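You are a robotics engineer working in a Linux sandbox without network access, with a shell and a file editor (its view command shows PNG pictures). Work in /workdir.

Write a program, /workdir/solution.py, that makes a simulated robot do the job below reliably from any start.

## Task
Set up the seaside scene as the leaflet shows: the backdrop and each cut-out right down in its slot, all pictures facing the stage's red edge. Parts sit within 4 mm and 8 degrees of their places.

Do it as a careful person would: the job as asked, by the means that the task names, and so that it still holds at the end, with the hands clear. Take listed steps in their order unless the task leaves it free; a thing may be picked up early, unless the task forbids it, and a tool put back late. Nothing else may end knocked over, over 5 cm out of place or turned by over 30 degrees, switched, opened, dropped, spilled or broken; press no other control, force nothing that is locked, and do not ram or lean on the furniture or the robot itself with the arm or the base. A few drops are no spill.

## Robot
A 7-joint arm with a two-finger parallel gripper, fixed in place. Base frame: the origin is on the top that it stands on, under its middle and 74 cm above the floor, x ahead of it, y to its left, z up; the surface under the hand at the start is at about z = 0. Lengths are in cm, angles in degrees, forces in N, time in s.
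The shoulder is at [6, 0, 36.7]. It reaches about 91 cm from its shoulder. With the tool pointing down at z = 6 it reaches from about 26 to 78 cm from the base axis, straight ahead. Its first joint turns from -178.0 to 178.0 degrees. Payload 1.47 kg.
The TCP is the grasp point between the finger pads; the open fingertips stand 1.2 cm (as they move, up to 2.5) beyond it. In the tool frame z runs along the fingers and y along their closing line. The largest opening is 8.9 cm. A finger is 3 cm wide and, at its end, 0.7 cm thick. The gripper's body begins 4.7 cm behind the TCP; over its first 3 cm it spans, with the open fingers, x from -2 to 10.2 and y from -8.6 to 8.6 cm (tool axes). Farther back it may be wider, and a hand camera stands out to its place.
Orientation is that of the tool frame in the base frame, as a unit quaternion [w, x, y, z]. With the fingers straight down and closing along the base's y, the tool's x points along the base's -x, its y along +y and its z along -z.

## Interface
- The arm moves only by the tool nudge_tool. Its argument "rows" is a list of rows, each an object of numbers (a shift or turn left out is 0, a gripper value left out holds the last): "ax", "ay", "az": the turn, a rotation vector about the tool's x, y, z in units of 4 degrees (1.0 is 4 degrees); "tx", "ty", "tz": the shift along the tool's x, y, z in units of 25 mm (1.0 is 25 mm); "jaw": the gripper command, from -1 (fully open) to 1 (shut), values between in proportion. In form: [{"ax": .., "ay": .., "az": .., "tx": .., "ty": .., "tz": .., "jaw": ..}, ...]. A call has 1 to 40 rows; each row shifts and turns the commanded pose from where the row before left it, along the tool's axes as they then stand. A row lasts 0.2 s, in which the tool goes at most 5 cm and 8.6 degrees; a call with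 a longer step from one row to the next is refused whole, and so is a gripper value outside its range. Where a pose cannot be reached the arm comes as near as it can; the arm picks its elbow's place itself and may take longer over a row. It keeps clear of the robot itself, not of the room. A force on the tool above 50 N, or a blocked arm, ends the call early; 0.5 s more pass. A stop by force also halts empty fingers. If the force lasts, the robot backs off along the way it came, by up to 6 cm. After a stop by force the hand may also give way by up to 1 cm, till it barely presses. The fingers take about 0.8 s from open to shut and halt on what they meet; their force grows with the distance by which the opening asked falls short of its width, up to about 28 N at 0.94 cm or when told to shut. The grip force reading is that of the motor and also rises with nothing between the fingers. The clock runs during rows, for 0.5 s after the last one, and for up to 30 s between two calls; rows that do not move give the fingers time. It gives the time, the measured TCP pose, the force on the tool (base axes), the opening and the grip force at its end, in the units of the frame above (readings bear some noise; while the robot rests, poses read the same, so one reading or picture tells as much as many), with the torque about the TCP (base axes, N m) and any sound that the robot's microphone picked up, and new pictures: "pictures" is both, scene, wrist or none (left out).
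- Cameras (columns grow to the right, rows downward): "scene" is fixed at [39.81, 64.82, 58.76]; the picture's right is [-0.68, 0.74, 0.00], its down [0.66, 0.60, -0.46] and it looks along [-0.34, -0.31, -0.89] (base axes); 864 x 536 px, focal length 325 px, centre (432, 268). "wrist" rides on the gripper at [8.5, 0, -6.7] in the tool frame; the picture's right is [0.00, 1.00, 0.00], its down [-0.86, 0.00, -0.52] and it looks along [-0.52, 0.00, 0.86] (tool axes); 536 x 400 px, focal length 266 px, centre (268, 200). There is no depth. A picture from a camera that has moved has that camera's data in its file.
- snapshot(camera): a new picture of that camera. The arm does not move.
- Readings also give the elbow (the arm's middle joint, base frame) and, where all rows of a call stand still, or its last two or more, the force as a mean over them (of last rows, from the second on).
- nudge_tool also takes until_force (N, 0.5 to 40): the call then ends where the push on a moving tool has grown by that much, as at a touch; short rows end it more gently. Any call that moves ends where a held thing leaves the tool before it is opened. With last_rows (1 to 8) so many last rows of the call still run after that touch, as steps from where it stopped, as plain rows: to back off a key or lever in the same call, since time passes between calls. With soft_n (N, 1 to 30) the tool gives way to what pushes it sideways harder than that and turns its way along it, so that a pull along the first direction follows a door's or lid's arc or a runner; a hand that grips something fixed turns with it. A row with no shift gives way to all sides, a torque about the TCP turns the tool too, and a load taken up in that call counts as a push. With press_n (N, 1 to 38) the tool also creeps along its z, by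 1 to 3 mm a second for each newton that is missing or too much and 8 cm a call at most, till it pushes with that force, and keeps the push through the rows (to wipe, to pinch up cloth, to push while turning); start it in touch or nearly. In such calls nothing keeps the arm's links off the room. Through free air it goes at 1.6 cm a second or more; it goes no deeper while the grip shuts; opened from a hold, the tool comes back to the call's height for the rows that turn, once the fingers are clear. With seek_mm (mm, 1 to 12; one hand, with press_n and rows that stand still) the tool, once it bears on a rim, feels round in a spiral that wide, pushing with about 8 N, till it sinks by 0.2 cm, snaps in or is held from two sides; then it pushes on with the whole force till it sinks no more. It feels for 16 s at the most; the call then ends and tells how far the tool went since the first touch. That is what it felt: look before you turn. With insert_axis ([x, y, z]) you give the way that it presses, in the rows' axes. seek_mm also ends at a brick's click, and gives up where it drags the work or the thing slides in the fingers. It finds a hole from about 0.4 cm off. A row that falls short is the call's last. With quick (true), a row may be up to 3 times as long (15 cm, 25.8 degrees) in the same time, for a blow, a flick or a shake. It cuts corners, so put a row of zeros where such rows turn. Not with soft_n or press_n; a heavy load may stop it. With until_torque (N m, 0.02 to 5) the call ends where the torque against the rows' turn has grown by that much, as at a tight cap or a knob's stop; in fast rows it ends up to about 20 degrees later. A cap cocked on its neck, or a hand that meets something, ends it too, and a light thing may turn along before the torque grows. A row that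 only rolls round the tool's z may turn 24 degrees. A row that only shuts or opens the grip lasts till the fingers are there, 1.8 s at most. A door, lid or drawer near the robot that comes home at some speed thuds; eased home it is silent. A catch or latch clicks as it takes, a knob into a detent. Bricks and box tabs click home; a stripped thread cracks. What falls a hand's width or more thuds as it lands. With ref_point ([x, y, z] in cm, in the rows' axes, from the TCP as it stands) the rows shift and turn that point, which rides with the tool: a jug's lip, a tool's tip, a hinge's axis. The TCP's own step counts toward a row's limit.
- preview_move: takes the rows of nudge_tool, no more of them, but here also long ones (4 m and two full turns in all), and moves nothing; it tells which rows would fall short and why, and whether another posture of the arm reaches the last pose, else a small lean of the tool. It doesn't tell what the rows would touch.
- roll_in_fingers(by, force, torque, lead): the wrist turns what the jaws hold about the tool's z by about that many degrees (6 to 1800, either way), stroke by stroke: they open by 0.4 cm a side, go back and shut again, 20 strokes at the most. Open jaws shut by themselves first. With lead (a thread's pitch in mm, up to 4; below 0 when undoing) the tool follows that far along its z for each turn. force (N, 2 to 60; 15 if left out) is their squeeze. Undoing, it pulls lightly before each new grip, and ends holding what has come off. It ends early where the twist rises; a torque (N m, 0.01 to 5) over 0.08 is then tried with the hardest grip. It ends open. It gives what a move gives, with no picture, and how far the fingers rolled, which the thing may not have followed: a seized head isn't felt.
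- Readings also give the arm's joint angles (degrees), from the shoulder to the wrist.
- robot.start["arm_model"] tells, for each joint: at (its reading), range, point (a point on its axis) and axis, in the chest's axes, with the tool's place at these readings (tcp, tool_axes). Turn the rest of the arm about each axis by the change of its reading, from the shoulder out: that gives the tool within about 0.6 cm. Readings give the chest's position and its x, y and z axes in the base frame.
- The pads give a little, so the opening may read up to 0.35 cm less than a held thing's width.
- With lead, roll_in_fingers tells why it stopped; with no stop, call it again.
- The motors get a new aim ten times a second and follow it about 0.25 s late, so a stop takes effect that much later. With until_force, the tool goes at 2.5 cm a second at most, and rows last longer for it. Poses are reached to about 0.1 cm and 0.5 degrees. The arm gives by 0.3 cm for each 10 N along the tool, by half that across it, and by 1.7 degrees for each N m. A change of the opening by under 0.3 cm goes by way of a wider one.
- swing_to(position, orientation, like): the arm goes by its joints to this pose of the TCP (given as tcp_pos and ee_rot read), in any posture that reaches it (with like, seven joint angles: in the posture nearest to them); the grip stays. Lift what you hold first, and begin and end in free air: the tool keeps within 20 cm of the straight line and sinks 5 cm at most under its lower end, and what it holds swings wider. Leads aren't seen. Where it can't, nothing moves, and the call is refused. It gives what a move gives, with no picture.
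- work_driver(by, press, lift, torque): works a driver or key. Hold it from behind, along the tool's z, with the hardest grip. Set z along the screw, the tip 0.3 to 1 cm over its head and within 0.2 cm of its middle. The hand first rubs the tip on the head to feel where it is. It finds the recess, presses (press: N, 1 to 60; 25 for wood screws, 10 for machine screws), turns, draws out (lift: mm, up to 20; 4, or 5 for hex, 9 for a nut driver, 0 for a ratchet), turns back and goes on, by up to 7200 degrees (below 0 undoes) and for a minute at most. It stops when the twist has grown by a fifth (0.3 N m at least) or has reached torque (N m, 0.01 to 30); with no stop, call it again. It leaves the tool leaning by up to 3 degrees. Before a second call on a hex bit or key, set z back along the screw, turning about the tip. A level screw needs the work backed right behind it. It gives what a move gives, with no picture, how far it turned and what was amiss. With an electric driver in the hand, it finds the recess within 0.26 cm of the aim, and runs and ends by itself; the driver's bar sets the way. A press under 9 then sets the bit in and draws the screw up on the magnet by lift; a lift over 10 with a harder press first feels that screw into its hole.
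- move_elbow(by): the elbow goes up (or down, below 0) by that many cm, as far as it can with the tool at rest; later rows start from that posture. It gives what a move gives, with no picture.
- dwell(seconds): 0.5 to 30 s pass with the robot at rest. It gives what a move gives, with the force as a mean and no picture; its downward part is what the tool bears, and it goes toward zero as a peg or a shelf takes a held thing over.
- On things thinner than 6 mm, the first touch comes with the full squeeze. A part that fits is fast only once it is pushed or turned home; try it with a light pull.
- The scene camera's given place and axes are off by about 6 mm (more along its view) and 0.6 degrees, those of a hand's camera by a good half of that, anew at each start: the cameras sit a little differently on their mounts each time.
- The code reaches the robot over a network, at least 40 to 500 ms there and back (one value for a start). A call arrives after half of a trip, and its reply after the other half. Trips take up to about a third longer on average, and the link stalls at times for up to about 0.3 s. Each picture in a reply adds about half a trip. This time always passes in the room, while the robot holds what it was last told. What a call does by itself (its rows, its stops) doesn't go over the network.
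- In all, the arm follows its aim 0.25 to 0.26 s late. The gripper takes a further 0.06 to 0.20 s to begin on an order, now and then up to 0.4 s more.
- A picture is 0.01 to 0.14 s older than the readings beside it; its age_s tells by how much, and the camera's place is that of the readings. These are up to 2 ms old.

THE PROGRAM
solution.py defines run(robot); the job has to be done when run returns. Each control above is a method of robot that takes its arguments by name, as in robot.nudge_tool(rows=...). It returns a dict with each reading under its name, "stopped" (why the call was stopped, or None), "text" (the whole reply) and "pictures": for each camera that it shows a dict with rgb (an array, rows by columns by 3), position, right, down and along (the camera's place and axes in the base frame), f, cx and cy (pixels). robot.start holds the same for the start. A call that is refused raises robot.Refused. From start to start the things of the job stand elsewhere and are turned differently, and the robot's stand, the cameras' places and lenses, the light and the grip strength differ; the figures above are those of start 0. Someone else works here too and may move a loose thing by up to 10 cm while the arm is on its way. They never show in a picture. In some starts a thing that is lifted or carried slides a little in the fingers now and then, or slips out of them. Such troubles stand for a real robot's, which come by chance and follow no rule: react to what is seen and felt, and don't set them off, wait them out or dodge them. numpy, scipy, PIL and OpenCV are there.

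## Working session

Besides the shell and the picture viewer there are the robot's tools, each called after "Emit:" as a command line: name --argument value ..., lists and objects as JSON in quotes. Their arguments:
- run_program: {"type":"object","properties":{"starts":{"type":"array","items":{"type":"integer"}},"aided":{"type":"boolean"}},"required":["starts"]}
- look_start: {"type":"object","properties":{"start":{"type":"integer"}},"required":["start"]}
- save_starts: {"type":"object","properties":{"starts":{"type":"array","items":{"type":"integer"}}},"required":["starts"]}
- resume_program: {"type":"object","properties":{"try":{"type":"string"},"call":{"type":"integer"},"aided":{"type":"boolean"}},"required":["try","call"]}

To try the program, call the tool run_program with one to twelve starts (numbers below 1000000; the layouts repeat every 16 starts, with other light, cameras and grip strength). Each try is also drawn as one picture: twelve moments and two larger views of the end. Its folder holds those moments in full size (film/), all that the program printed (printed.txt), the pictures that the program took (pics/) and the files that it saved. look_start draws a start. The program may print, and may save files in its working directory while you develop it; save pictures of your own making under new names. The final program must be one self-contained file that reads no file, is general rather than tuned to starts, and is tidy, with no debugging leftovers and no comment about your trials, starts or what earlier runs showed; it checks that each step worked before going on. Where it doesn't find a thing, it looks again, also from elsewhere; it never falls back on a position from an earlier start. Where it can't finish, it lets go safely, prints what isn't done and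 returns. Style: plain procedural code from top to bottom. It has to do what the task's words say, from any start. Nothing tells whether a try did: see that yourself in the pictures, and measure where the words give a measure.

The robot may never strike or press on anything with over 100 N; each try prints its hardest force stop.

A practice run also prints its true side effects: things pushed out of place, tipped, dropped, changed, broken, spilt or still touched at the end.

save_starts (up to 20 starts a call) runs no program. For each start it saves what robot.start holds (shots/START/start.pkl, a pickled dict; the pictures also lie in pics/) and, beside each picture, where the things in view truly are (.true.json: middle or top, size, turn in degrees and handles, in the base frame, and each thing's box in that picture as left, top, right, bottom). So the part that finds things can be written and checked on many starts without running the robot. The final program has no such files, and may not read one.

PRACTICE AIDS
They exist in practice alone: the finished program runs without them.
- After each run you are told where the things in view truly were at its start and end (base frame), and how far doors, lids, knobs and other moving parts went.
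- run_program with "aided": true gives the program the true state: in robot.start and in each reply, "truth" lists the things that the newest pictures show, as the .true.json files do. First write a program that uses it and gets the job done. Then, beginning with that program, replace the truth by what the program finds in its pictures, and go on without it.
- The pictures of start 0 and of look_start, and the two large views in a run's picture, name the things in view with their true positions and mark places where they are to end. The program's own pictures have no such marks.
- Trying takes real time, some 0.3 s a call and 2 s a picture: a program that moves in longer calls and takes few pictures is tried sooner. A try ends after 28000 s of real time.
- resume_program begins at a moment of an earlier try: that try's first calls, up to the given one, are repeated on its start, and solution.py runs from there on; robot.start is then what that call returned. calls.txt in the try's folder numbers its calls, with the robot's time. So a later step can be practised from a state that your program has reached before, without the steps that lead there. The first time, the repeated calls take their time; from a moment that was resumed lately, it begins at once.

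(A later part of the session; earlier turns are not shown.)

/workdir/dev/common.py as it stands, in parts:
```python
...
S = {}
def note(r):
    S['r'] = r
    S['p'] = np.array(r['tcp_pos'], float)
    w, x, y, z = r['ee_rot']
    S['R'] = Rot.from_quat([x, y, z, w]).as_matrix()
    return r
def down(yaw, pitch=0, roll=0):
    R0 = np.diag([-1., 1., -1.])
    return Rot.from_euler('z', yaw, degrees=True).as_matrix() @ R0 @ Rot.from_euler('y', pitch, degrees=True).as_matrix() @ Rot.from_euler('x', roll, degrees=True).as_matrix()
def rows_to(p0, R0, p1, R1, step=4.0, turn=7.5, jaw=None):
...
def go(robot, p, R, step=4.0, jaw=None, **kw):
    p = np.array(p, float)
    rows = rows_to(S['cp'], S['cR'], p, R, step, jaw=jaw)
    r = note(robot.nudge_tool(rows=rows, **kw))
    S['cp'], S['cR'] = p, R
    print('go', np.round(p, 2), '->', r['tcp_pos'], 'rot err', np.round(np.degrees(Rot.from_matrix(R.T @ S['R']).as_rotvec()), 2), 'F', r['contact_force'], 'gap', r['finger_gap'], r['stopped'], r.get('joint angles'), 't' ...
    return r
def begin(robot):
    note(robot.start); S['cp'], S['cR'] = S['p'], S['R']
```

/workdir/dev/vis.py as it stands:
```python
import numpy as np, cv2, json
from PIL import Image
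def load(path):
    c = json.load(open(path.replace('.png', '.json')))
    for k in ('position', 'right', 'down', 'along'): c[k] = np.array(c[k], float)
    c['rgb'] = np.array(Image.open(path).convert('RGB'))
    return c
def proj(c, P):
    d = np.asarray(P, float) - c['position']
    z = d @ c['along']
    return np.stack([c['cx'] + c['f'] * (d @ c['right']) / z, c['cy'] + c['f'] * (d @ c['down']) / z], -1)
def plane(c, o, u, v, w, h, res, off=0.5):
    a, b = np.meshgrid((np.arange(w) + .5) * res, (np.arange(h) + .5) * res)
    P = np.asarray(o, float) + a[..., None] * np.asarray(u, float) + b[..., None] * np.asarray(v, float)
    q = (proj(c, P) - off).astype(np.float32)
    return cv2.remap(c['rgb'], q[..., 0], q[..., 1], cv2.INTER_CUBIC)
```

```bash
cd /workdir; cat dev/common.py > solution.py; cat >> solution.py <<'EOF'
def run(robot):
    begin(robot)
    go(robot, [26, 22, 24], down(-90), jaw=0.6)
    go(robot, [26, 22, 24], down(-90), jaw=0.6)
    def test(p, R, tag):
        hi = np.array(p, float); hi[2] += 5
        rows = rows_to(S['cp'], S['cR'], hi, R, 100, 100) + rows_to(hi, R, np.array(p, float), R, 100, 100)
        r = robot.preview_move(rows=rows)
        print(p, tag, np.round(R[:, 2], 2), r['text'].replace('\n', ' | ').replace('no clear posture reaches the last pose from here', 'NCP').replace('it does with the tool turned by', '').replace('degrees about the base axes', '').replace('would fall short: ', '')[:600])
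    for p in ([19.5, 14, 7], [19.5, 6.5, 8], [19.5, -1, 7], [17, 24.5, 8]):
        for roll in (0, -15, -30, -45, -60, -75):
            test(p, down(-90, roll), roll)
EOF
```

```text
(no output)
```

Emit:
run_program --starts '[3]' --aided true

```text
start 3: the program ran to its end; ended at 7 s after 26 calls; force stops 0; side effects: none; picture: runs/005_start3/film.png
truly, at the start (base frame, cm): seaside backdrop middle [39.0, 46.0, 8.5], turned -90.0 degrees; lighthouse cut-out middle [29.5, -1.0, 6.8], turned -90.0 degrees; balloon cut-out middle [27.5, 49.5, 6.7], turned -90.0 degrees; pine tree cut-out middle [27.5, 57.0, 6.4], turned -90.0 degrees; sailing boat cut-out middle [29.5, 6.6, 5.5], turned -90.0 degrees; beach hut cut-out middle [19.5, 6.5, 5.0], turned -90.0 degrees; camper van cut-out middle [18.5, 49.5, 4.1], turned -90.0 degrees; sandcastle cut-out middle [19.5, -1.0, 4.2], turned -90.0 degrees; parasol cut-out middle [18.5, 57.0, 4.7], turned -90.0 degrees; slotted stage middle [24.0, 28.0, 2.2], turned -90.0 degrees; cut-out board middle [27.5, 28.0, 2.1], turned -90.0 degrees
truly, at the end (base frame, cm): seaside backdrop middle [39.0, 46.0, 8.5], turned -90.0 degrees; lighthouse cut-out middle [29.5, -1.0, 6.8], turned -90.0 degrees; balloon cut-out middle [27.5, 49.5, 6.7], turned -90.0 degrees; pine tree cut-out middle [27.5, 57.0, 6.4], turned -90.0 degrees; sailing boat cut-out middle [29.5, 6.6, 5.5], turned -90.0 degrees; beach hut cut-out middle [19.5, 6.5, 5.0], turned -90.0 degrees; camper van cut-out middle [18.5, 49.5, 4.1], turned -90.0 degrees; sandcastle cut-out middle [19.5, -1.0, 4.2], turned -90.0 degrees; parasol cut-out middle [18.5, 57.0, 4.7], turned -90.0 degrees; slotted stage middle [24.0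, 28.0, 2.2], turned -90.0 degrees; cut-out board middle [27.5, 28.0, 2.1], turned -90.0 degrees; seaside scene leaflet middle [54.6, -6.7, 13.3], turned -91.0 degrees
0 [ 0.   -0.5  -0.87] row 2 (row 2: the arm would meet the robot's body; short by 0.5 cm and 0.0 degrees; NCP;  [0.0, 13.0, -8.0] )
[19.5, 14, 7] -45 [ 0.   -0.71 -0.71] row 2 (row 2: the arm would meet the robot's body; short by 1.2 cm and 0.0 degrees; NCP;  [0.0, 11.0, -11.0] )
[19.5, 14, 7] -60 [ 0.   -0.87 -0.5 ] row 2 (row 2: the arm would meet the robot's body; short by 2.0 cm and 0.0 degrees; NCP;  [0.0, 7.0, -13.0] )
[19.5, 14, 7] -75 [ 0.   -0.97 -0.26] row 2 (row 2: the arm would meet the robot's body; short by 3.1 cm and 0.0 degrees; NCP;  [0.0, 4.0, -14.0] )
[19.5, 6.5, 8] 0 [ 0.  0. -1.] row 1, 2 (row 1: joint 4 at its end (1 is at the shoulder); short by 3.7 cm and 0.0 degrees; another posture of the arm reaches the last pose)
[19.5, 6.5, 8] -15 [ 0.   -0.26 -0.97] every row is in reach
[19.5, 6.5, 8] -30 [ 0.   -0.5  -0.87] every row is in reach
[19.5, 6.5, 8] -45 [ 0.   -0.71 -0.71] every row is in reach
[19.5, 6.5, 8] -60 [ 0.   -0.87 -0.5 ] row 2 (row 2: the arm would meet the robot's body; short by 1.1 cm and 0.0 degrees; NCP;  [0.0, 7.0, -13.0] )
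[19.5, 6.5, 8] -75 [ 0.   -0.97 -0.26] row 2 (row 2: the arm would meet the robot's body; short by 2.0 cm and 0.0 degrees; NCP;  [0.0, 4.0, -14.0] )
[19.5, -1, 7] 0 [ 0.  0. -1.] row 1, 2 (row 1: joint 2, 4 at its end (1 is at the shoulder); short by 8.1 cm and 0.0 degrees; NCP;  [0.0, 15.0, 0.0] )
[19.5, -1, 7] -15 [ 0.   -0.26 -0.97] row 1, 2 (row 1: joint 2, 4 at its end (1 is at the shoulder); short by 4.6 cm and 2.0 degrees; NCP;  [0.0, 14.0, -4.0] )
[19.5, -1, 7] -30 [ 0.   -0.5  -0.87] row 1, 2 (row 1: the arm would meet the robot's body; short by 2.1 cm and 2.0 degrees; NCP;  [0.0, 13.0, -8.0] )
[19.5, -1, 7] -45 [ 0.   -0.71 -0.71] row 1, 2 (row 1: the arm would meet the robot's body; short by 0.8 cm and 1.0 degrees; NCP;  [0.0, 11.0, -11.0] )
[19.5, -1, 7] -60 [ 0.   -0.87 -0.5 ] row 1, 2 (row 1: the arm would meet the robot's body; short by 0.8 cm and 2.0 degrees; NCP;  [0.0, 7.0, -13.0] )
[19.5, -1, 7] -75 [ 0.   -0.97 -0.26] row 1, 2 (row 1: the arm would meet the robot's body; short by 0.5 cm and 1.0 degrees; NCP;  [0.0, 4.0, -14.0] )
[17, 24.5, 8] 0 [ 0.  0. -1.] every row is in reach
[17, 24.5, 8] -15 [ 0.   -0.26 -0.97] every row is in reach
[17, 24.5, 8] -30 [ 0.   -0.5  -0.87] every row is in reach
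[17, 24.5, 8] -45 [ 0.   -0.71 -0.71] every row is in reach
[17, 24.5, 8] -60 [ 0.   -0.87 -0.5 ] every row is in reach
[17, 24.5, 8] -75 [ 0.   -0.97 -0.26] every row is in reach
```

```bash
cd /workdir; cat dev/common.py > solution.py; cat >> solution.py <<'EOF'
def run(robot):
    begin(robot)
    c = robot.start['pictures']['scene']
    x, z = np.array(c['along']), np.array(c['down'])
    x /= np.linalg.norm(x); z -= x * (x @ z); z /= np.linalg.norm(z)
    R = np.stack([x, np.cross(z, x), z], 1)
    p = np.array(c['position']) + 20 * x + 3.5 * z
    q = Rot.from_matrix(R).as_quat()
    r = note(robot.swing_to(position=[float(v) for v in p], orientation=[float(q[3]), float(q[0]), float(q[1]), float(q[2])]))
    print(r['text'])
    S['cp'], S['cR'] = p, R
    for g in (8.9, 2.0, 1.3, 0.6):
        j = 1 - 2 * g / 8.9
        go(robot, p, R, jaw=j)
        r = go(robot, p, R, jaw=j, pictures='both')
        print(r['ee_rot'], r['grasp_force'])
    R2 = R @ Rot.from_euler('z', 90, degrees=True).as_matrix()
    r = go(robot, p, R2, pictures='both')
    print(r['ee_rot'], r['grasp_force'])
EOF
```

```text
(no output)
```

Emit:
run_program --starts '[0]' --aided true

```text
start 0: the program ran to its end; ended at 16 s after 10 calls; force stops 0; side effects: none; picture: runs/006_start0/film.png
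truly, at the start (base frame, cm): seaside backdrop middle [39.0, 61.0, 8.5], turned -90.0 degrees; lighthouse cut-out middle [29.5, 14.0, 6.8], turned -90.0 degrees; balloon cut-out middle [27.5, 64.5, 6.7], turned -90.0 degrees; pine tree cut-out middle [27.5, 72.0, 6.4], turned -90.0 degrees; sailing boat cut-out middle [29.5, 21.6, 5.5], turned -90.0 degrees; beach hut cut-out middle [19.5, 21.5, 5.0], turned -90.0 degrees; camper van cut-out middle [18.5, 64.5, 4.1], turned -90.0 degrees; sandcastle cut-out middle [19.5, 14.0, 4.2], turned -90.0 degrees; parasol cut-out middle [18.5, 72.0, 4.7], turned -90.0 degrees; slotted stage middle [24.0, 43.0, 2.2], turned -90.0 degrees; cut-out board middle [27.5, 43.0, 2.1], turned -90.0 degrees
truly, at the end (base frame, cm): seaside backdrop middle [39.0, 61.0, 8.5], turned -90.0 degrees; lighthouse cut-out middle [29.5, 14.0, 6.8], turned -90.0 degrees; balloon cut-out middle [27.5, 64.5, 6.7], turned -90.0 degrees; pine tree cut-out middle [27.5, 72.0, 6.4], turned -90.0 degrees; sailing boat cut-out middle [29.5, 21.6, 5.5], turned -90.0 degrees; beach hut cut-out middle [19.5, 21.5, 5.0], turned -90.0 degrees; camper van cut-out middle [18.5, 64.5, 4.1], turned -90.0 degrees; sandcastle cut-out middle [19.5, 14.0, 4.2], turned -90.0 degrees; parasol cut-out middle [18.5, 72.0, 4.7], turned -90.0 degrees; slotted stage middle [24.0, 43.0, 2.2], turned -90.0 degrees; cut-out board middle [27.5, 43.0, 2.1], turned -90.0 degrees
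clock: 2.7
tcp_pos: [35.39, 60.77, 39.28]
ee_rot: [0.485, -0.311, 0.795, 0.19]
contact_force: [0.0, 0.4, -0.1]
wrist_torque: [0.03, -0.02, 0.01]
finger_gap: 8.88
grasp_force: 0.1
joint angles: [67.9, 13.9, -2.9, 107.5, -96.1, 19.6, -72.2]
elbow: [10.64, 11.2, 63.92]
chest position: [0.01, 0.01, 36.68]
chest axes: [[1.0, 0.0, 0.0], [0.0, 1.0, 0.0], [0.0, 0.0, 1.0]]
go [35.35 60.74 39.38] -> [35.36, 60.75, 39.39] rot err [-0.2  -0.05 -0.01] F [0.3, 0.2, 0.6] gap 8.88 None [67.9, 13.9, -2.8, 107.5, -95.8, 19.7, -72.4] t 3.6
go [35.35 60.74 39.38] -> [35.36, 60.75, 39.39] rot err [-0.2  -0.05 -0.01] F [-0.9, 0.7, 0.3] gap 8.88 None [67.9, 13.9, -2.8, 107.5, -95.8, 19.7, -72.4] t 4.5
[0.485, -0.31, 0.795, 0.19] 0.1
go [35.35 60.74 39.38] -> [35.36, 60.75, 39.38] rot err [-0.11 -0.01 -0.07] F [0.3, 0.2, 0.3] gap 1.99 None [67.9, 13.9, -2.9, 107.5, -95.9, 19.7, -72.4] t 6.5
go [35.35 60.74 39.38] -> [35.37, 60.75, 39.38] rot err [-0.11 -0.01 -0.07] F [-0.5, -0.3, -0.6] gap 1.99 None [67.9, 13.9, -2.9, 107.5, -95.9, 19.7, -72.4] t 7.4
[0.485, -0.31, 0.795, 0.189] 0.1
go [35.35 60.74 39.38] -> [35.37, 60.75, 39.37] rot err [-0.11 -0.01 -0.07] F [1.2, -0.1, -0.1] gap 1.27 None [67.9, 13.9, -2.9, 107.5, -95.9, 19.7, -72.4] t 9.3
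go [35.35 60.74 39.38] -> [35.37, 60.75, 39.38] rot err [-0.11 -0.01 -0.07] F [0.1, -0.2, -0.9] gap 1.27 None [67.9, 13.9, -2.9, 107.5, -95.9, 19.7, -72.4] t 10.2
[0.485, -0.31, 0.795, 0.189] 0.0
go [35.35 60.74 39.38] -> [35.37, 60.75, 39.37] rot err [-0.11 -0.01 -0.07] F [-0.5, -0.2, 0.1] gap 0.58 None [67.9, 13.9, -2.9, 107.5, -95.9, 19.7, -72.4] t 11.4
go [35.35 60.74 39.38] -> [35.37, 60.75, 39.37] rot err [-0.11 -0.01 -0.07] F [-0.1, 0.7, -0.2] gap 0.58 None [67.9, 13.9, -2.9, 107.5, -95.9, 19.7, -72.4] t 12.3
[0.485, -0.31, 0.795, 0.189] 0.1
go [35.35 60.74 39.38] -> [35.33, 60.71, 39.38] rot err [-0.03  0.09  0.07] F [0.9, 0.2, -0.4] gap 0.58 None [65.1, 13.8, 0.3, 107.7, -96.2, 20.3, 17.6] t 15.5
[0.209, 0.344, 0.781, 0.477] 0.1
```

```bash
cd /workdir; ls runs/006_start0/pics; python3 - <<'EOF'
import sys,glob; sys.path.insert(0,'dev')
from vis import *
from scipy.spatial.transform import Rotation as Rot
fs=sorted(glob.glob('runs/006_start0/pics/*scene.png'))[1:]
ims=[]
p=np.array([35.37,60.75,39.38]); R=Rot.from_quat([-0.31,0.795,0.189,0.485]).as_matrix()
for f in [fs[0],fs[2],fs[3],fs[4]]:
    c=load(f)
    im=plane(c,p-10*R[:,1]-14*R[:,2],R[:,1],R[:,2],800,720,0.025)
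    im=(255*(im/255.)**0.55).astype(np.uint8)
    for k in range(0,800,40): cv2.line(im,(k,0),(k,720),(255,0,0) if k==400 else (0,160,255),1)
    for k in range(0,720,40): cv2.line(im,(0,k),(800,k),(255,0,0) if k==560 else (0,160,255),1)
    ims.append(im)
Image.fromarray(np.vstack([np.hstack(ims[:2]),np.hstack(ims[2:])])).save('pics/a.png')
EOF
```

```text
000_scene.json
000_scene.png
000_wrist.json
000_wrist.png
003_scene.json
003_scene.png
003_wrist.json
003_wrist.png
005_scene.json
005_scene.png
005_wrist.json
005_wrist.png
007_scene.json
007_scene.png
007_wrist.json
007_wrist.png
009_scene.json
009_scene.png
009_wrist.json
009_wrist.png
010_scene.json
010_scene.png
010_wrist.json
010_wrist.png
```

View /workdir/pics/a.png

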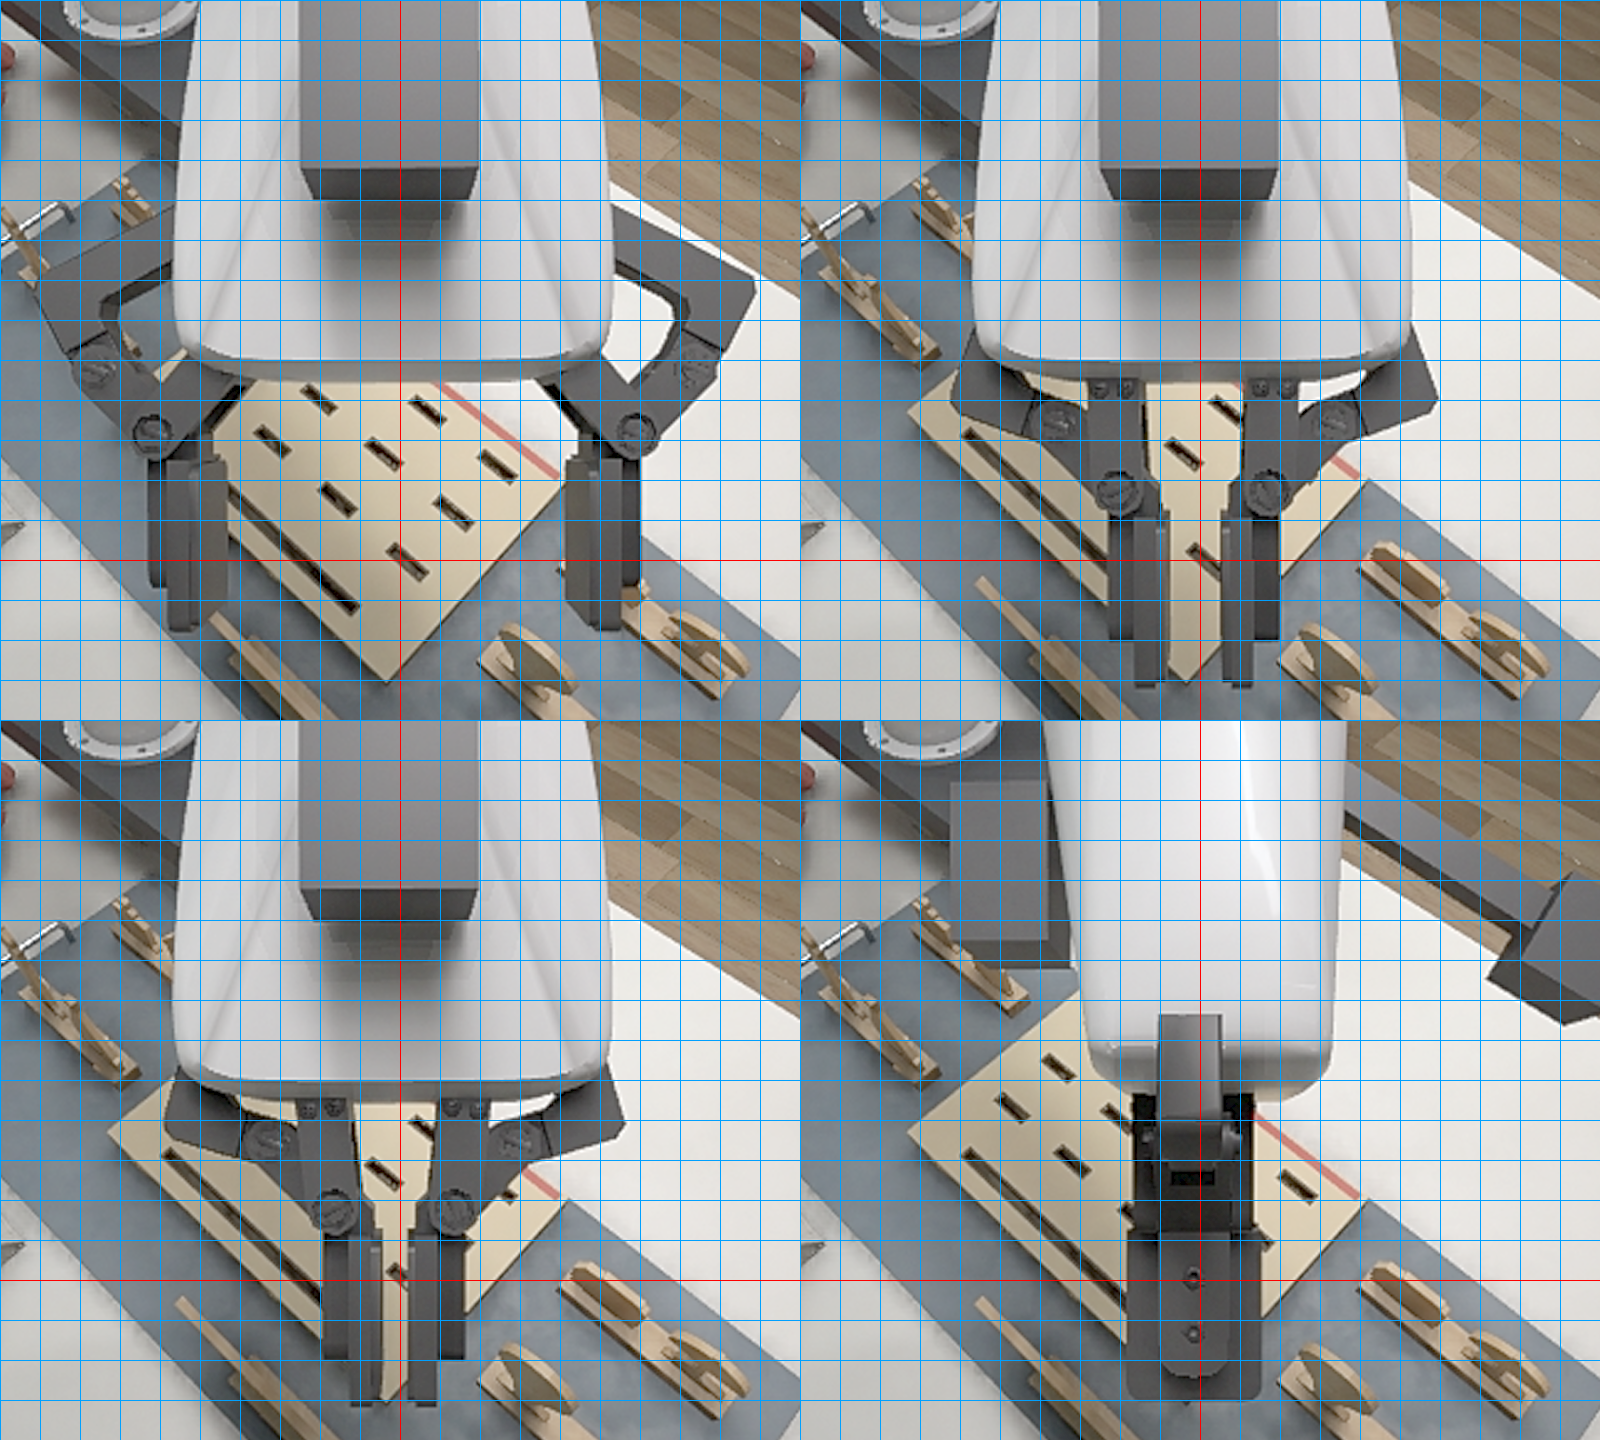

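```bash
cd /workdir; cat > dev/aided1.py <<'EOF'
def mv(robot, p, R, step=4.0, gap=None, tag='', **kw):
    p = np.array(p, float)
    jaw = None if gap is None else float(np.clip(1 - 2 * gap / 8.9, -1, 1))
    rows = rows_to(S['p'], S['R'], p, R, step, jaw=jaw)
    r = note(robot.nudge_tool(rows=rows, **kw))
    print(f"{tag:8s} t {r['clock']:.0f} at", r['tcp_pos'], 'err', np.round(S['p'] - p, 2), np.round(np.degrees(Rot.from_matrix(S['R'] @ R.T).as_rotvec()), 1), 'F', r['contact_force'], 'T', r['wrist_torque'], 'gap', r['finger_gap'], r['grasp_force'], r['stopped'] or '', [v for k, v in r.items() if 'sound' in k or 'hear' in k])
    return r
def fine(robot, p, R, tag='fine', **kw):
    for i in range(3):
        if np.linalg.norm(S['p'] - p) < 0.04: break
        mv(robot, p, R, tag=tag)
def grip(robot, gap, **kw):
    r = note(robot.nudge_tool(rows=[{'jaw': float(np.clip(1 - 2 * gap / 8.9, -1, 1))}], **kw))
    print('grip', gap, r['tcp_pos'], 'F', r['contact_force'], 'T', r['wrist_torque'], 'gap', r['finger_gap'], r['grasp_force'], r['stopped'] or '')
    return r
T = {}
def truth(r, name=None):
    for t in r.get('truth', []): T[t['name']] = t
    if name:
        t = T[name]; print('   TRUTH', name, t['centre'], t['yaw'], t['tilt'], t['foot_top_z'], 'rel', np.round(np.array(t['centre']) - S['p'], 2), 'seen' if any(u['name'] == name for u in r.get('truth', [])) else 'UNSEEN')
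PLAN = [('seaside backdrop', 8, 0, 14.5), ('pine tree cut-out', 3, -10.5, 12.0), ('balloon cut-out', 3, -3.5, 12.3), ('lighthouse cut-out', 3, 10.5, 12.3),
        ('beach hut cut-out', -2, -10.5, 9.0), ('sailing boat cut-out', -2, 3.5, 9.2), ('parasol cut-out', -7, -3.5, 7.8), ('sandcastle cut-out', -7, 3.5, 7.5), ('camper van cut-out', -7, 10.5, 7)]
def run(robot):
    begin(robot); truth(robot.start)
    truth(mv(robot, [20, 40, 30], down(0), pictures='both'))
    mv(robot, [26, 40, 26], down(-90), gap=1.6)
    for name, dx, dy, gz in PLAN:
        print('=====', name)
        c = np.array(T[name]['centre']); st = np.array(T['slotted stage']['centre'])
        g = np.array([c[0], c[1], gz]); hi = g + [0, 0, 12 if gz < 14 else 6]
        for roll in (0, 10, -10, 20, -20, -30, -40):
            R = down(-90, roll)
            if robot.preview_move(rows=rows_to(S['p'], S['R'], hi, R, 100, 100) + rows_to(hi, R, g, R, 100, 100))['text'].startswith('every'): break
        else:
            print('no reach'); continue
        print('roll', roll)
        mv(robot, hi, R, gap=1.6, tag='above')
        mv(robot, g + [0, 0, 4], R, tag='near'); fine(robot, g + [0, 0, 4], R)
        truth(mv(robot, g, R, step=1, until_force=6, tag='down'), name); fine(robot, g, R)
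        truth(grip(robot, -1, pictures='wrist'), name)
        truth(mv(robot, g + [0, 0, 3], R, step=0.7, tag='pull', until_force=15, pictures='wrist'), name)
        truth(mv(robot, hi, R, tag='lift'), name)
        t = np.array([st[0] + dx, st[1] + dy, gz])
        truth(mv(robot, [t[0], t[1], hi[2]], R, tag='carry'), name)
        mv(robot, t + [0, 0, 2.8], R, tag='over'); fine(robot, t + [0, 0, 2.8], R)
        truth(robot.snapshot(camera='wrist'), name)
        truth(mv(robot, t + [0, 0, 0.8], R, step=0.3, until_force=5, tag='in'), name)
        if gz != 12.0:
            truth(mv(robot, t + [0, 0, -0.3], R, step=0.2, until_force=5, tag='in2'), name)
        truth(grip(robot, 1.4, pictures='wrist'), name)
        truth(mv(robot, [t[0], t[1], 20], R, tag='away', pictures='wrist'), name)
EOF
cat dev/common.py dev/aided1.py > solution.py
```

```text
(no output)
```

Emit:
run_program --starts '[0]' --aided true

```text
start 0: the program ran to its end; ended at 265 s after 198 calls; force stops 0; side effects: none; picture: runs/007_start0/film.png
truly, at the start (base frame, cm): seaside backdrop middle [39.0, 61.0, 8.5], turned -90.0 degrees; lighthouse cut-out middle [29.5, 14.0, 6.8], turned -90.0 degrees; balloon cut-out middle [27.5, 64.5, 6.7], turned -90.0 degrees; pine tree cut-out middle [27.5, 72.0, 6.4], turned -90.0 degrees; sailing boat cut-out middle [29.5, 21.6, 5.5], turned -90.0 degrees; beach hut cut-out middle [19.5, 21.5, 5.0], turned -90.0 degrees; camper van cut-out middle [18.5, 64.5, 4.1], turned -90.0 degrees; sandcastle cut-out middle [19.5, 14.0, 4.2], turned -90.0 degrees; parasol cut-out middle [18.5, 72.0, 4.7], turned -90.0 degrees; slotted stage middle [24.0, 43.0, 2.2], turned -90.0 degrees; cut-out board middle [27.5, 43.0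, 2.1], turned -90.0 degrees
truly, at the end (base frame, cm): seaside backdrop middle [32.0, 42.9, 9.1], turned -90.0 degrees; lighthouse cut-out middle [27.0, 53.6, 7.4], turned -90.0 degrees; balloon cut-out middle [27.0, 39.5, 7.3], turned -90.0 degrees; pine tree cut-out middle [27.0, 32.6, 7.0], turned -90.0 degrees; sailing boat cut-out middle [22.0, 46.5, 6.1], turned -90.0 degrees; beach hut cut-out middle [22.0, 32.5, 5.6], turned -90.0 degrees; camper van cut-out middle [17.0, 53.5, 4.7], turned -90.0 degrees; sandcastle cut-out middle [17.0, 46.5, 4.8], turned -90.0 degrees; parasol cut-out middle [17.0, 39.6, 5.3], turned -90.0 degrees; slotted stage middle [24.0, 43.0, 2.2], turned -90.0 degrees; cut-out board middle [27.5, 43.0, 2.1], turned -90.0 degrees
 [0.05 0.05 0.03] [-0.2 -0.1 -0. ] F [-0.6, -0.8, 0.6] T [-0.02, -0.01, -0.01] gap 1.61 0.0  []
fine     t 249 at [18.55, 64.41, 6.95] err [ 0.05 -0.09 -0.05] [ 0.2  0.2 -0.5] F [-0.7, -0.4, 0.2] T [0.02, -0.01, 0.0] gap 1.61 0.1  []
fine     t 250 at [18.43, 64.5, 6.93] err [-0.07  0.   -0.07] [-0.2 -0.1  0.4] F [-0.4, -0.6, 0.2] T [0.04, 0.01, 0.0] gap 1.61 0.0  []
grip -1 [18.44, 64.54, 7.05] F [-0.3, 0.1, 0.4] T [-0.01, 0.01, -0.03] gap 0.6 27.1 
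   TRUTH camper van cut-out [18.4, 64.5, 4.1] -90.0 0 [1.3, 6.9] rel [-0.04 -0.04 -2.95] seen
pull     t 253 at [18.42, 64.45, 9.97] err [-0.08 -0.05 -0.03] [-0.1 -0.1 -0.2] F [-0.5, 0.3, 0.5] T [0.0, 0.0, 0.01] gap 0.6 27.6  []
   TRUTH camper van cut-out [18.4, 64.4, 7.0] -90.0 0 [4.2, 9.8] rel [-0.02 -0.05 -2.97] seen
lift     t 254 at [18.43, 64.43, 18.9] err [-0.07 -0.07 -0.1 ] [ 0.1 -0.1 -0.2] F [0.8, -0.5, 0.2] T [-0.01, 0.0, -0.04] gap 0.6 27.7  []
   TRUTH camper van cut-out [18.4, 64.4, 15.9] -90.0 0 [13.1, 18.7] rel [-0.03 -0.03 -3.  ] seen
carry    t 256 at [17.22, 53.61, 19.05] err [0.22 0.11 0.05] [0.2 0.3 0.4] F [-0.8, -0.6, 0.0] T [0.0, 0.01, 0.0] gap 0.6 26.6  []
   TRUTH camper van cut-out [17.2, 53.6, 16.1] -90.0 0 [13.3, 18.9] rel [-0.02 -0.01 -2.95] seen
over     t 258 at [16.99, 53.5, 9.78] err [-0.01  0.   -0.02] [ 0.  -0.2 -0.2] F [0.5, 0.2, -0.7] T [0.03, 0.01, 0.02] gap 0.6 27.1  []
   TRUTH camper van cut-out [17.0, 53.4, 6.8] -90.0 0 [4.0, 9.6] rel [ 0.01 -0.1  -2.98] seen
in       t 261 at [16.97, 53.46, 7.94] err [-0.03 -0.04  0.14] [ 0.  -0.2 -0.2] F [-1.3, -0.6, -0.1] T [0.0, -0.01, 0.01] gap 0.6 27.6  []
   TRUTH camper van cut-out [17.0, 53.4, 5.0] -90.0 0 [2.2, 7.8] rel [ 0.03 -0.06 -2.94] seen
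in2      t 262 at [16.99, 53.54, 7.66] err [-0.01  0.04  0.96] [ 0.  -0.2 -0.2] F [0.6, 0.4, 1.0] T [0.0, -0.01, -0.01] gap 0.6 27.0 stopped in row 4: the force on the tool changed by as much as was asked; the commanded pose now lies on the row's line, as far along as the tool got []
   TRUTH camper van cut-out [17.0, 53.5, 4.7] -90.0 0 [1.9, 7.5] rel [ 0.01 -0.04 -2.96] seen
grip 1.4 [16.92, 53.49, 7.66] F [-0.1, -0.1, -0.1] T [-0.02, 0.0, 0.01] gap 1.39 0.1 
   TRUTH camper van cut-out [17.0, 53.5, 4.7] -90.0 0 [1.9, 7.5] rel [ 0.08  0.01 -2.96] seen
away     t 265 at [17.02, 53.46, 19.86] err [ 0.02 -0.04 -0.14] [ 0.   0.  -0.2] F [0.0, -0.2, -0.3] T [0.02, -0.04, 0.05] gap 1.39 0.0  []
   TRUTH camper van cut-out [17.0, 53.5, 4.7] -90.0 0 [1.9, 7.5] rel [ -0.02   0.04 -15.16] seen
```

```bash
cd /workdir; sed -e 's/the force on the tool changed by as much as was asked.*got/FORCE/' runs/007_start0/printed.txt | grep -v '^fine' | cut -c1-170 | sed -n 1,75p
```

```text
         t 1 at [19.97, 40.05, 30.04] err [-0.03  0.05  0.04] [ 0.  -0.1  0.1] F [-0.4, -0.2, 0.3] T [0.0, 0.02, 0.0] gap 8.88 0.1  []
         t 5 at [25.97, 39.95, 25.98] err [-0.03 -0.05 -0.02] [ 0.1  0.2 -0.2] F [0.6, 0.2, 0.3] T [0.01, -0.02, -0.01] gap 1.55 0.0  []
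===== seaside backdrop
roll 0
above    t 7 at [39.06, 61.04, 20.3] err [ 0.06  0.04 -0.2 ] [-0.4 -0.1 -0. ] F [0.0, -0.3, -1.3] T [0.01, -0.01, 0.05] gap 1.55 0.1  []
near     t 8 at [38.97, 61.03, 18.59] err [-0.03  0.03  0.09] [ 0.1  0.2 -0. ] F [0.1, 0.8, -0.3] T [0.02, -0.02, -0.01] gap 1.55 0.1  []
down     t 13 at [39.01, 60.96, 14.55] err [ 0.01 -0.04  0.05] [ 0.1  0.2 -0. ] F [-0.4, -0.5, -0.2] T [-0.01, -0.02, 0.02] gap 1.55 0.2  []
   TRUTH seaside backdrop [39.0, 61.0, 8.5] -90.0 0 [1.3, 15.7] rel [-0.01  0.04 -6.05] seen
grip -1 [39.02, 61.09, 14.54] F [1.9, 0.6, 1.1] T [0.01, -0.04, -0.01] gap 0.63 27.4 
   TRUTH seaside backdrop [39.0, 61.0, 8.5] -90.0 0 [1.3, 15.7] rel [-0.02 -0.09 -6.04] seen
pull     t 19 at [39.0, 61.01, 17.4] err [ 0.    0.01 -0.1 ] [ 0.  0. -0.] F [-0.6, -0.3, -1.7] T [0.01, -0.03, 0.0] gap 0.63 28.1  []
   TRUTH seaside backdrop [39.0, 60.9, 11.4] -90.0 0 [4.2, 18.6] rel [ 0.   -0.11 -6.  ] seen
lift     t 21 at [38.96, 61.0, 20.37] err [-0.04  0.   -0.13] [ 0.  0. -0.] F [0.2, -0.1, -1.6] T [0.06, 0.0, -0.01] gap 0.63 27.7  []
   TRUTH seaside backdrop [39.0, 60.9, 14.3] -90.0 0 [7.1, 21.6] rel [ 0.04 -0.1  -6.07] seen
carry    t 23 at [32.07, 43.04, 20.67] err [0.07 0.04 0.17] [ 0.  0. -0.] F [0.0, 0.3, -2.1] T [0.01, -0.03, 0.01] gap 0.63 27.3  []
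   TRUTH seaside backdrop [32.1, 43.0, 14.7] -90.0 0 [7.4, 21.9] rel [ 0.03 -0.04 -5.97] seen
over     t 24 at [31.99, 43.01, 17.32] err [-0.01  0.01  0.02] [ 0.2  0.  -0. ] F [0.4, 0.8, -1.5] T [-0.03, 0.01, 0.03] gap 0.63 27.3  []
   TRUTH seaside backdrop [32.0, 42.9, 11.3] -90.0 0 [4.1, 18.5] rel [ 0.01 -0.11 -6.02] seen
in       t 26 at [31.99, 43.04, 15.29] err [-0.01  0.04 -0.01] [-0.1 -0.2 -0. ] F [-0.3, 0.4, -2.4] T [0.05, -0.03, -0.03] gap 0.63 27.7  []
   TRUTH seaside backdrop [32.0, 42.9, 9.3] -90.0 0 [2.0, 16.5] rel [ 0.01 -0.14 -5.99] seen
in2      t 28 at [32.01, 43.02, 15.14] err [0.01 0.02 0.94] [ 0.  -0.2 -0. ] F [-0.6, 0.5, -0.4] T [0.17, 0.05, -0.03] gap 0.63 27.3 stopped in row 4: FORCE []
   TRUTH seaside backdrop [32.0, 42.9, 9.1] -90.0 0 [1.9, 16.3] rel [-0.01 -0.12 -6.04] seen
grip 1.4 [32.01, 43.0, 15.11] F [-0.3, -0.9, 0.4] T [-0.02, 0.02, 0.0] gap 1.4 0.0 
   TRUTH seaside backdrop [32.2, 42.9, 9.1] -90.0 2 [1.9, 16.3] rel [ 0.19 -0.1  -6.01] seen
away     t 30 at [31.93, 42.99, 20.01] err [-0.07 -0.01  0.01] [ 0.1 -0.2 -0. ] F [0.0, 0.1, -0.2] T [0.0, 0.0, 0.02] gap 1.4 0.2  []
   TRUTH seaside backdrop [32.0, 42.9, 9.1] -90.0 0 [1.9, 16.3] rel [  0.07  -0.09 -10.91] seen
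===== pine tree cut-out
roll 10
above    t 34 at [27.47, 71.92, 24.06] err [-0.03 -0.08  0.06] [-0.1 -0.   0.1] F [0.4, -0.9, -0.4] T [-0.02, 0.0, 0.02] gap 1.6 0.0  []
near     t 35 at [27.6, 72.0, 16.02] err [0.1  0.   0.02] [-0.1 -0.   0.1] F [0.4, 0.0, -0.4] T [0.02, 0.01, 0.02] gap 1.6 0.1  []
down     t 41 at [27.43, 72.0, 12.1] err [-0.07  0.    0.1 ] [-0.3 -0.   0.3] F [0.1, 1.3, -0.1] T [0.03, -0.01, 0.01] gap 1.6 0.1  []
   TRUTH pine tree cut-out [27.5, 72.0, 6.4] -90.0 0 [1.3, 11.6] rel [ 0.07  0.   -5.7 ] seen
grip -1 [27.54, 71.96, 11.97] F [-0.8, -0.5, 0.2] T [0.0, -0.03, 0.03] gap 0.57 27.3 
   TRUTH pine tree cut-out [27.5, 72.0, 6.4] -90.0 0 [1.3, 11.6] rel [-0.04  0.04 -5.57] seen
pull     t 47 at [27.39, 71.97, 15.03] err [-0.11 -0.03  0.03] [-0.1 -0.   0.2] F [0.4, -0.5, 0.3] T [0.0, -0.01, -0.02] gap 0.57 27.2  []
   TRUTH pine tree cut-out [27.4, 72.0, 9.5] -90.0 0 [4.4, 14.6] rel [ 0.01  0.03 -5.53] seen
lift     t 49 at [27.56, 72.08, 23.97] err [ 0.06  0.08 -0.03] [ 0.1 -0.1 -0.2] F [0.1, 0.7, -0.1] T [0.0, 0.01, -0.03] gap 0.57 26.6  []
   TRUTH pine tree cut-out [27.6, 72.2, 18.4] -90.0 0 [13.3, 23.6] rel [ 0.04  0.12 -5.57] seen
carry    t 52 at [27.04, 32.46, 23.98] err [ 0.04 -0.04 -0.02] [ 0.1 -0.1 -0.2] F [-0.2, 0.4, 0.7] T [-0.01, -0.02, -0.01] gap 0.57 27.1  []
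   TRUTH pine tree cut-out [27.1, 32.5, 18.4] -90.0 0 [13.3, 23.6] rel [ 0.06  0.04 -5.58] seen
over     t 53 at [26.98, 32.4, 14.84] err [-0.02 -0.1   0.04] [-0.   0.2  0.3] F [0.7, -0.2, -0.6] T [0.02, -0.03, -0.01] gap 0.57 27.1  []
   TRUTH pine tree cut-out [27.0, 32.6, 9.3] -90.0 0 [4.1, 14.4] rel [ 0.01  0.09 -5.53] seen
in       t 58 at [27.04, 32.53, 13.73] err [0.04 0.03 0.93] [-0.   0.2  0.3] F [0.4, 0.4, 0.2] T [-0.05, -0.02, 0.01] gap 0.57 27.0 stopped in row 5: FORCE []
   TRUTH pine tree cut-out [27.0, 32.6, 8.2] -90.0 0 [3.1, 13.3] rel [-0.04  0.07 -5.53] seen
grip 1.4 [27.03, 32.53, 13.72] F [1.9, 0.8, 0.2] T [0.02, 0.0, -0.01] gap 1.43 0.0 
   TRUTH pine tree cut-out [27.0, 32.6, 7.0] -90.0 0 [1.9, 12.2] rel [-0.03  0.07 -6.72] seen
away     t 60 at [26.94, 32.41, 19.98] err [-0.06 -0.09 -0.02] [ 0.1 -0.3 -0.3] F [-0.4, -0.3, 0.3] T [0.04, 0.03, -0.04] gap 1.43 0.1  []
   TRUTH pine tree cut-out [27.0, 32.6, 7.0] -90.0 0 [1.9, 12.2] rel [  0.06   0.19 -12.98] seen
===== balloon cut-out
roll 0
above    t 63 at [27.47, 64.52, 24.33] err [-0.03  0.02  0.03] [-0.   0.2  0.4] F [-0.2, -1.0, 1.0] T [-0.03, -0.03, 0.03] gap 1.61 0.0  []
near     t 64 at [27.47, 64.45, 16.14] err [-0.03 -0.05 -0.16] [-0.2 -0.  -0.2] F [0.5, -0.7, -0.3] T [0.04, 0.0, 0.02] gap 1.61 0.0  []
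down     t 70 at [27.53, 64.54, 12.32] err [0.03 0.04 0.02] [ 0.2  0.  -0.2] F [-0.3, 0.2, 0.2] T [-0.02, -0.01, -0.04] gap 1.61 0.1  []
   TRUTH balloon cut-out [27.5, 64.5, 6.7] -90.0 0 [1.3, 12.2] rel [-0.03 -0.04 -5.62] seen
grip -1 [27.51, 64.45, 12.28] F [-0.2, -0.3, 0.8] T [-0.03, 0.01, -0.01] gap 0.6 27.1 
   TRUTH balloon cut-out [27.5, 64.5, 6.7] -90.0 0 [1.3, 12.2] rel [-0.01  0.05 -5.58] seen
pull     t 76 at [27.6, 64.51, 15.27] err [ 0.1   0.01 -0.03] [ 0.2  0.  -0.2] F [0.3, 1.0, -0.2] T [-0.03, 0.02, -0.01] gap 0.6 26.7  []
   TRUTH balloon cut-out [27.6, 64.6, 9.7] -90.0 1 [4.3, 15.2] rel [ 0.    0.09 -5.57] seen
lift     t 77 at [27.39, 64.53, 24.33] err [-0.11  0.03  0.03] [0.2 0.  0.3] F [-0.4, -0.1, 0.4] T [0.0, 0.04, 0.04] gap 0.6 27.4  []
   TRUTH balloon cut-out [27.4, 64.6, 18.8] -90.0 1 [13.3, 24.3] rel [ 0.01  0.07 -5.53] seen
carry    t 80 at [26.99, 39.39, 24.24] err [-0.01 -0.11 -0.06] [-0.1  0.2 -0.2] F [1.1, -0.8, -0.2] T [-0.04, -0.02, -0.01] gap 0.6 27.0  []
   TRUTH balloon cut-out [27.0, 39.5, 18.7] -90.0 1 [13.3, 24.2] rel [ 0.01  0.11 -5.54] seen
over     t 82 at [27.01, 39.63, 15.17] err [0.01 0.13 0.07] [ 0.1  0.1 -0.2] F [-0.2, -0.4, -0.7] T [0.03, -0.03, 0.02] gap 0.6 27.1  []
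   TRUTH balloon cut-out [27.0, 39.6, 9.5] -90.0 1 [4.1, 15.0] rel [-0.01  0.1  -5.58] seen
in       t 84 at [27.0, 39.47, 14.06] err [ 0.   -0.03  0.96] [-0.1 -0.6 -0.2] F [-1.1, 0.2, -0.9] T [0.01, 0.07, 0.0] gap 0.6 26.9 stopped in row 6: FORCE []
   TRUTH balloon cut-out [27.0, 39.6, 8.5] -90.0 0 [3.1, 14.0] rel [ 0.    0.13 -5.56] seen
in2      t 86 at [27.01, 39.5, 14.09] err [0.01 0.   2.09] [-0.1 -0.6 -0.2] F [-0.8, 0.0, 0.1] T [-0.03, 0.02, -0.01] gap 0.6 27.1 stopped in row 3: FORCE []
   TRUTH balloon cut-out [27.0, 39.6, 8.6] -90.0 0 [3.1, 14.0] rel [-0.01  0.1  -5.49] seen
grip 1.4 [27.0, 39.48, 14.08] F [-0.2, 0.1, 0.1] T [0.01, 0.04, -0.03] gap 1.41 0.2 
   TRUTH balloon cut-out [27.2, 39.5, 7.3] -90.0 2 [1.9, 12.8] rel [ 0.2   0.02 -6.78] seen
away     t 88 at [27.01, 39.43, 20.04] err [ 0.01 -0.07  0.04] [-0.6 -0.1 -0.2] F [-0.4, 0.1, 0.1] T [0.03, 0.02, 0.01] gap 1.41 0.1  []
   TRUTH balloon cut-out [27.0, 39.5, 7.3] -90.0 0 [1.9, 12.8] rel [-1.000e-02  7.000e-02 -1.274e+01] seen
===== lighthouse cut-out
roll 0
above    t 90 at [29.64, 14.1, 24.05] err [ 0.14  0.1  -0.25] [0.5 0.  0.2] F [-0.4, -0.3, 0.3] T [0.01, 0.0, 0.0] gap 1.62 0.1  []
```

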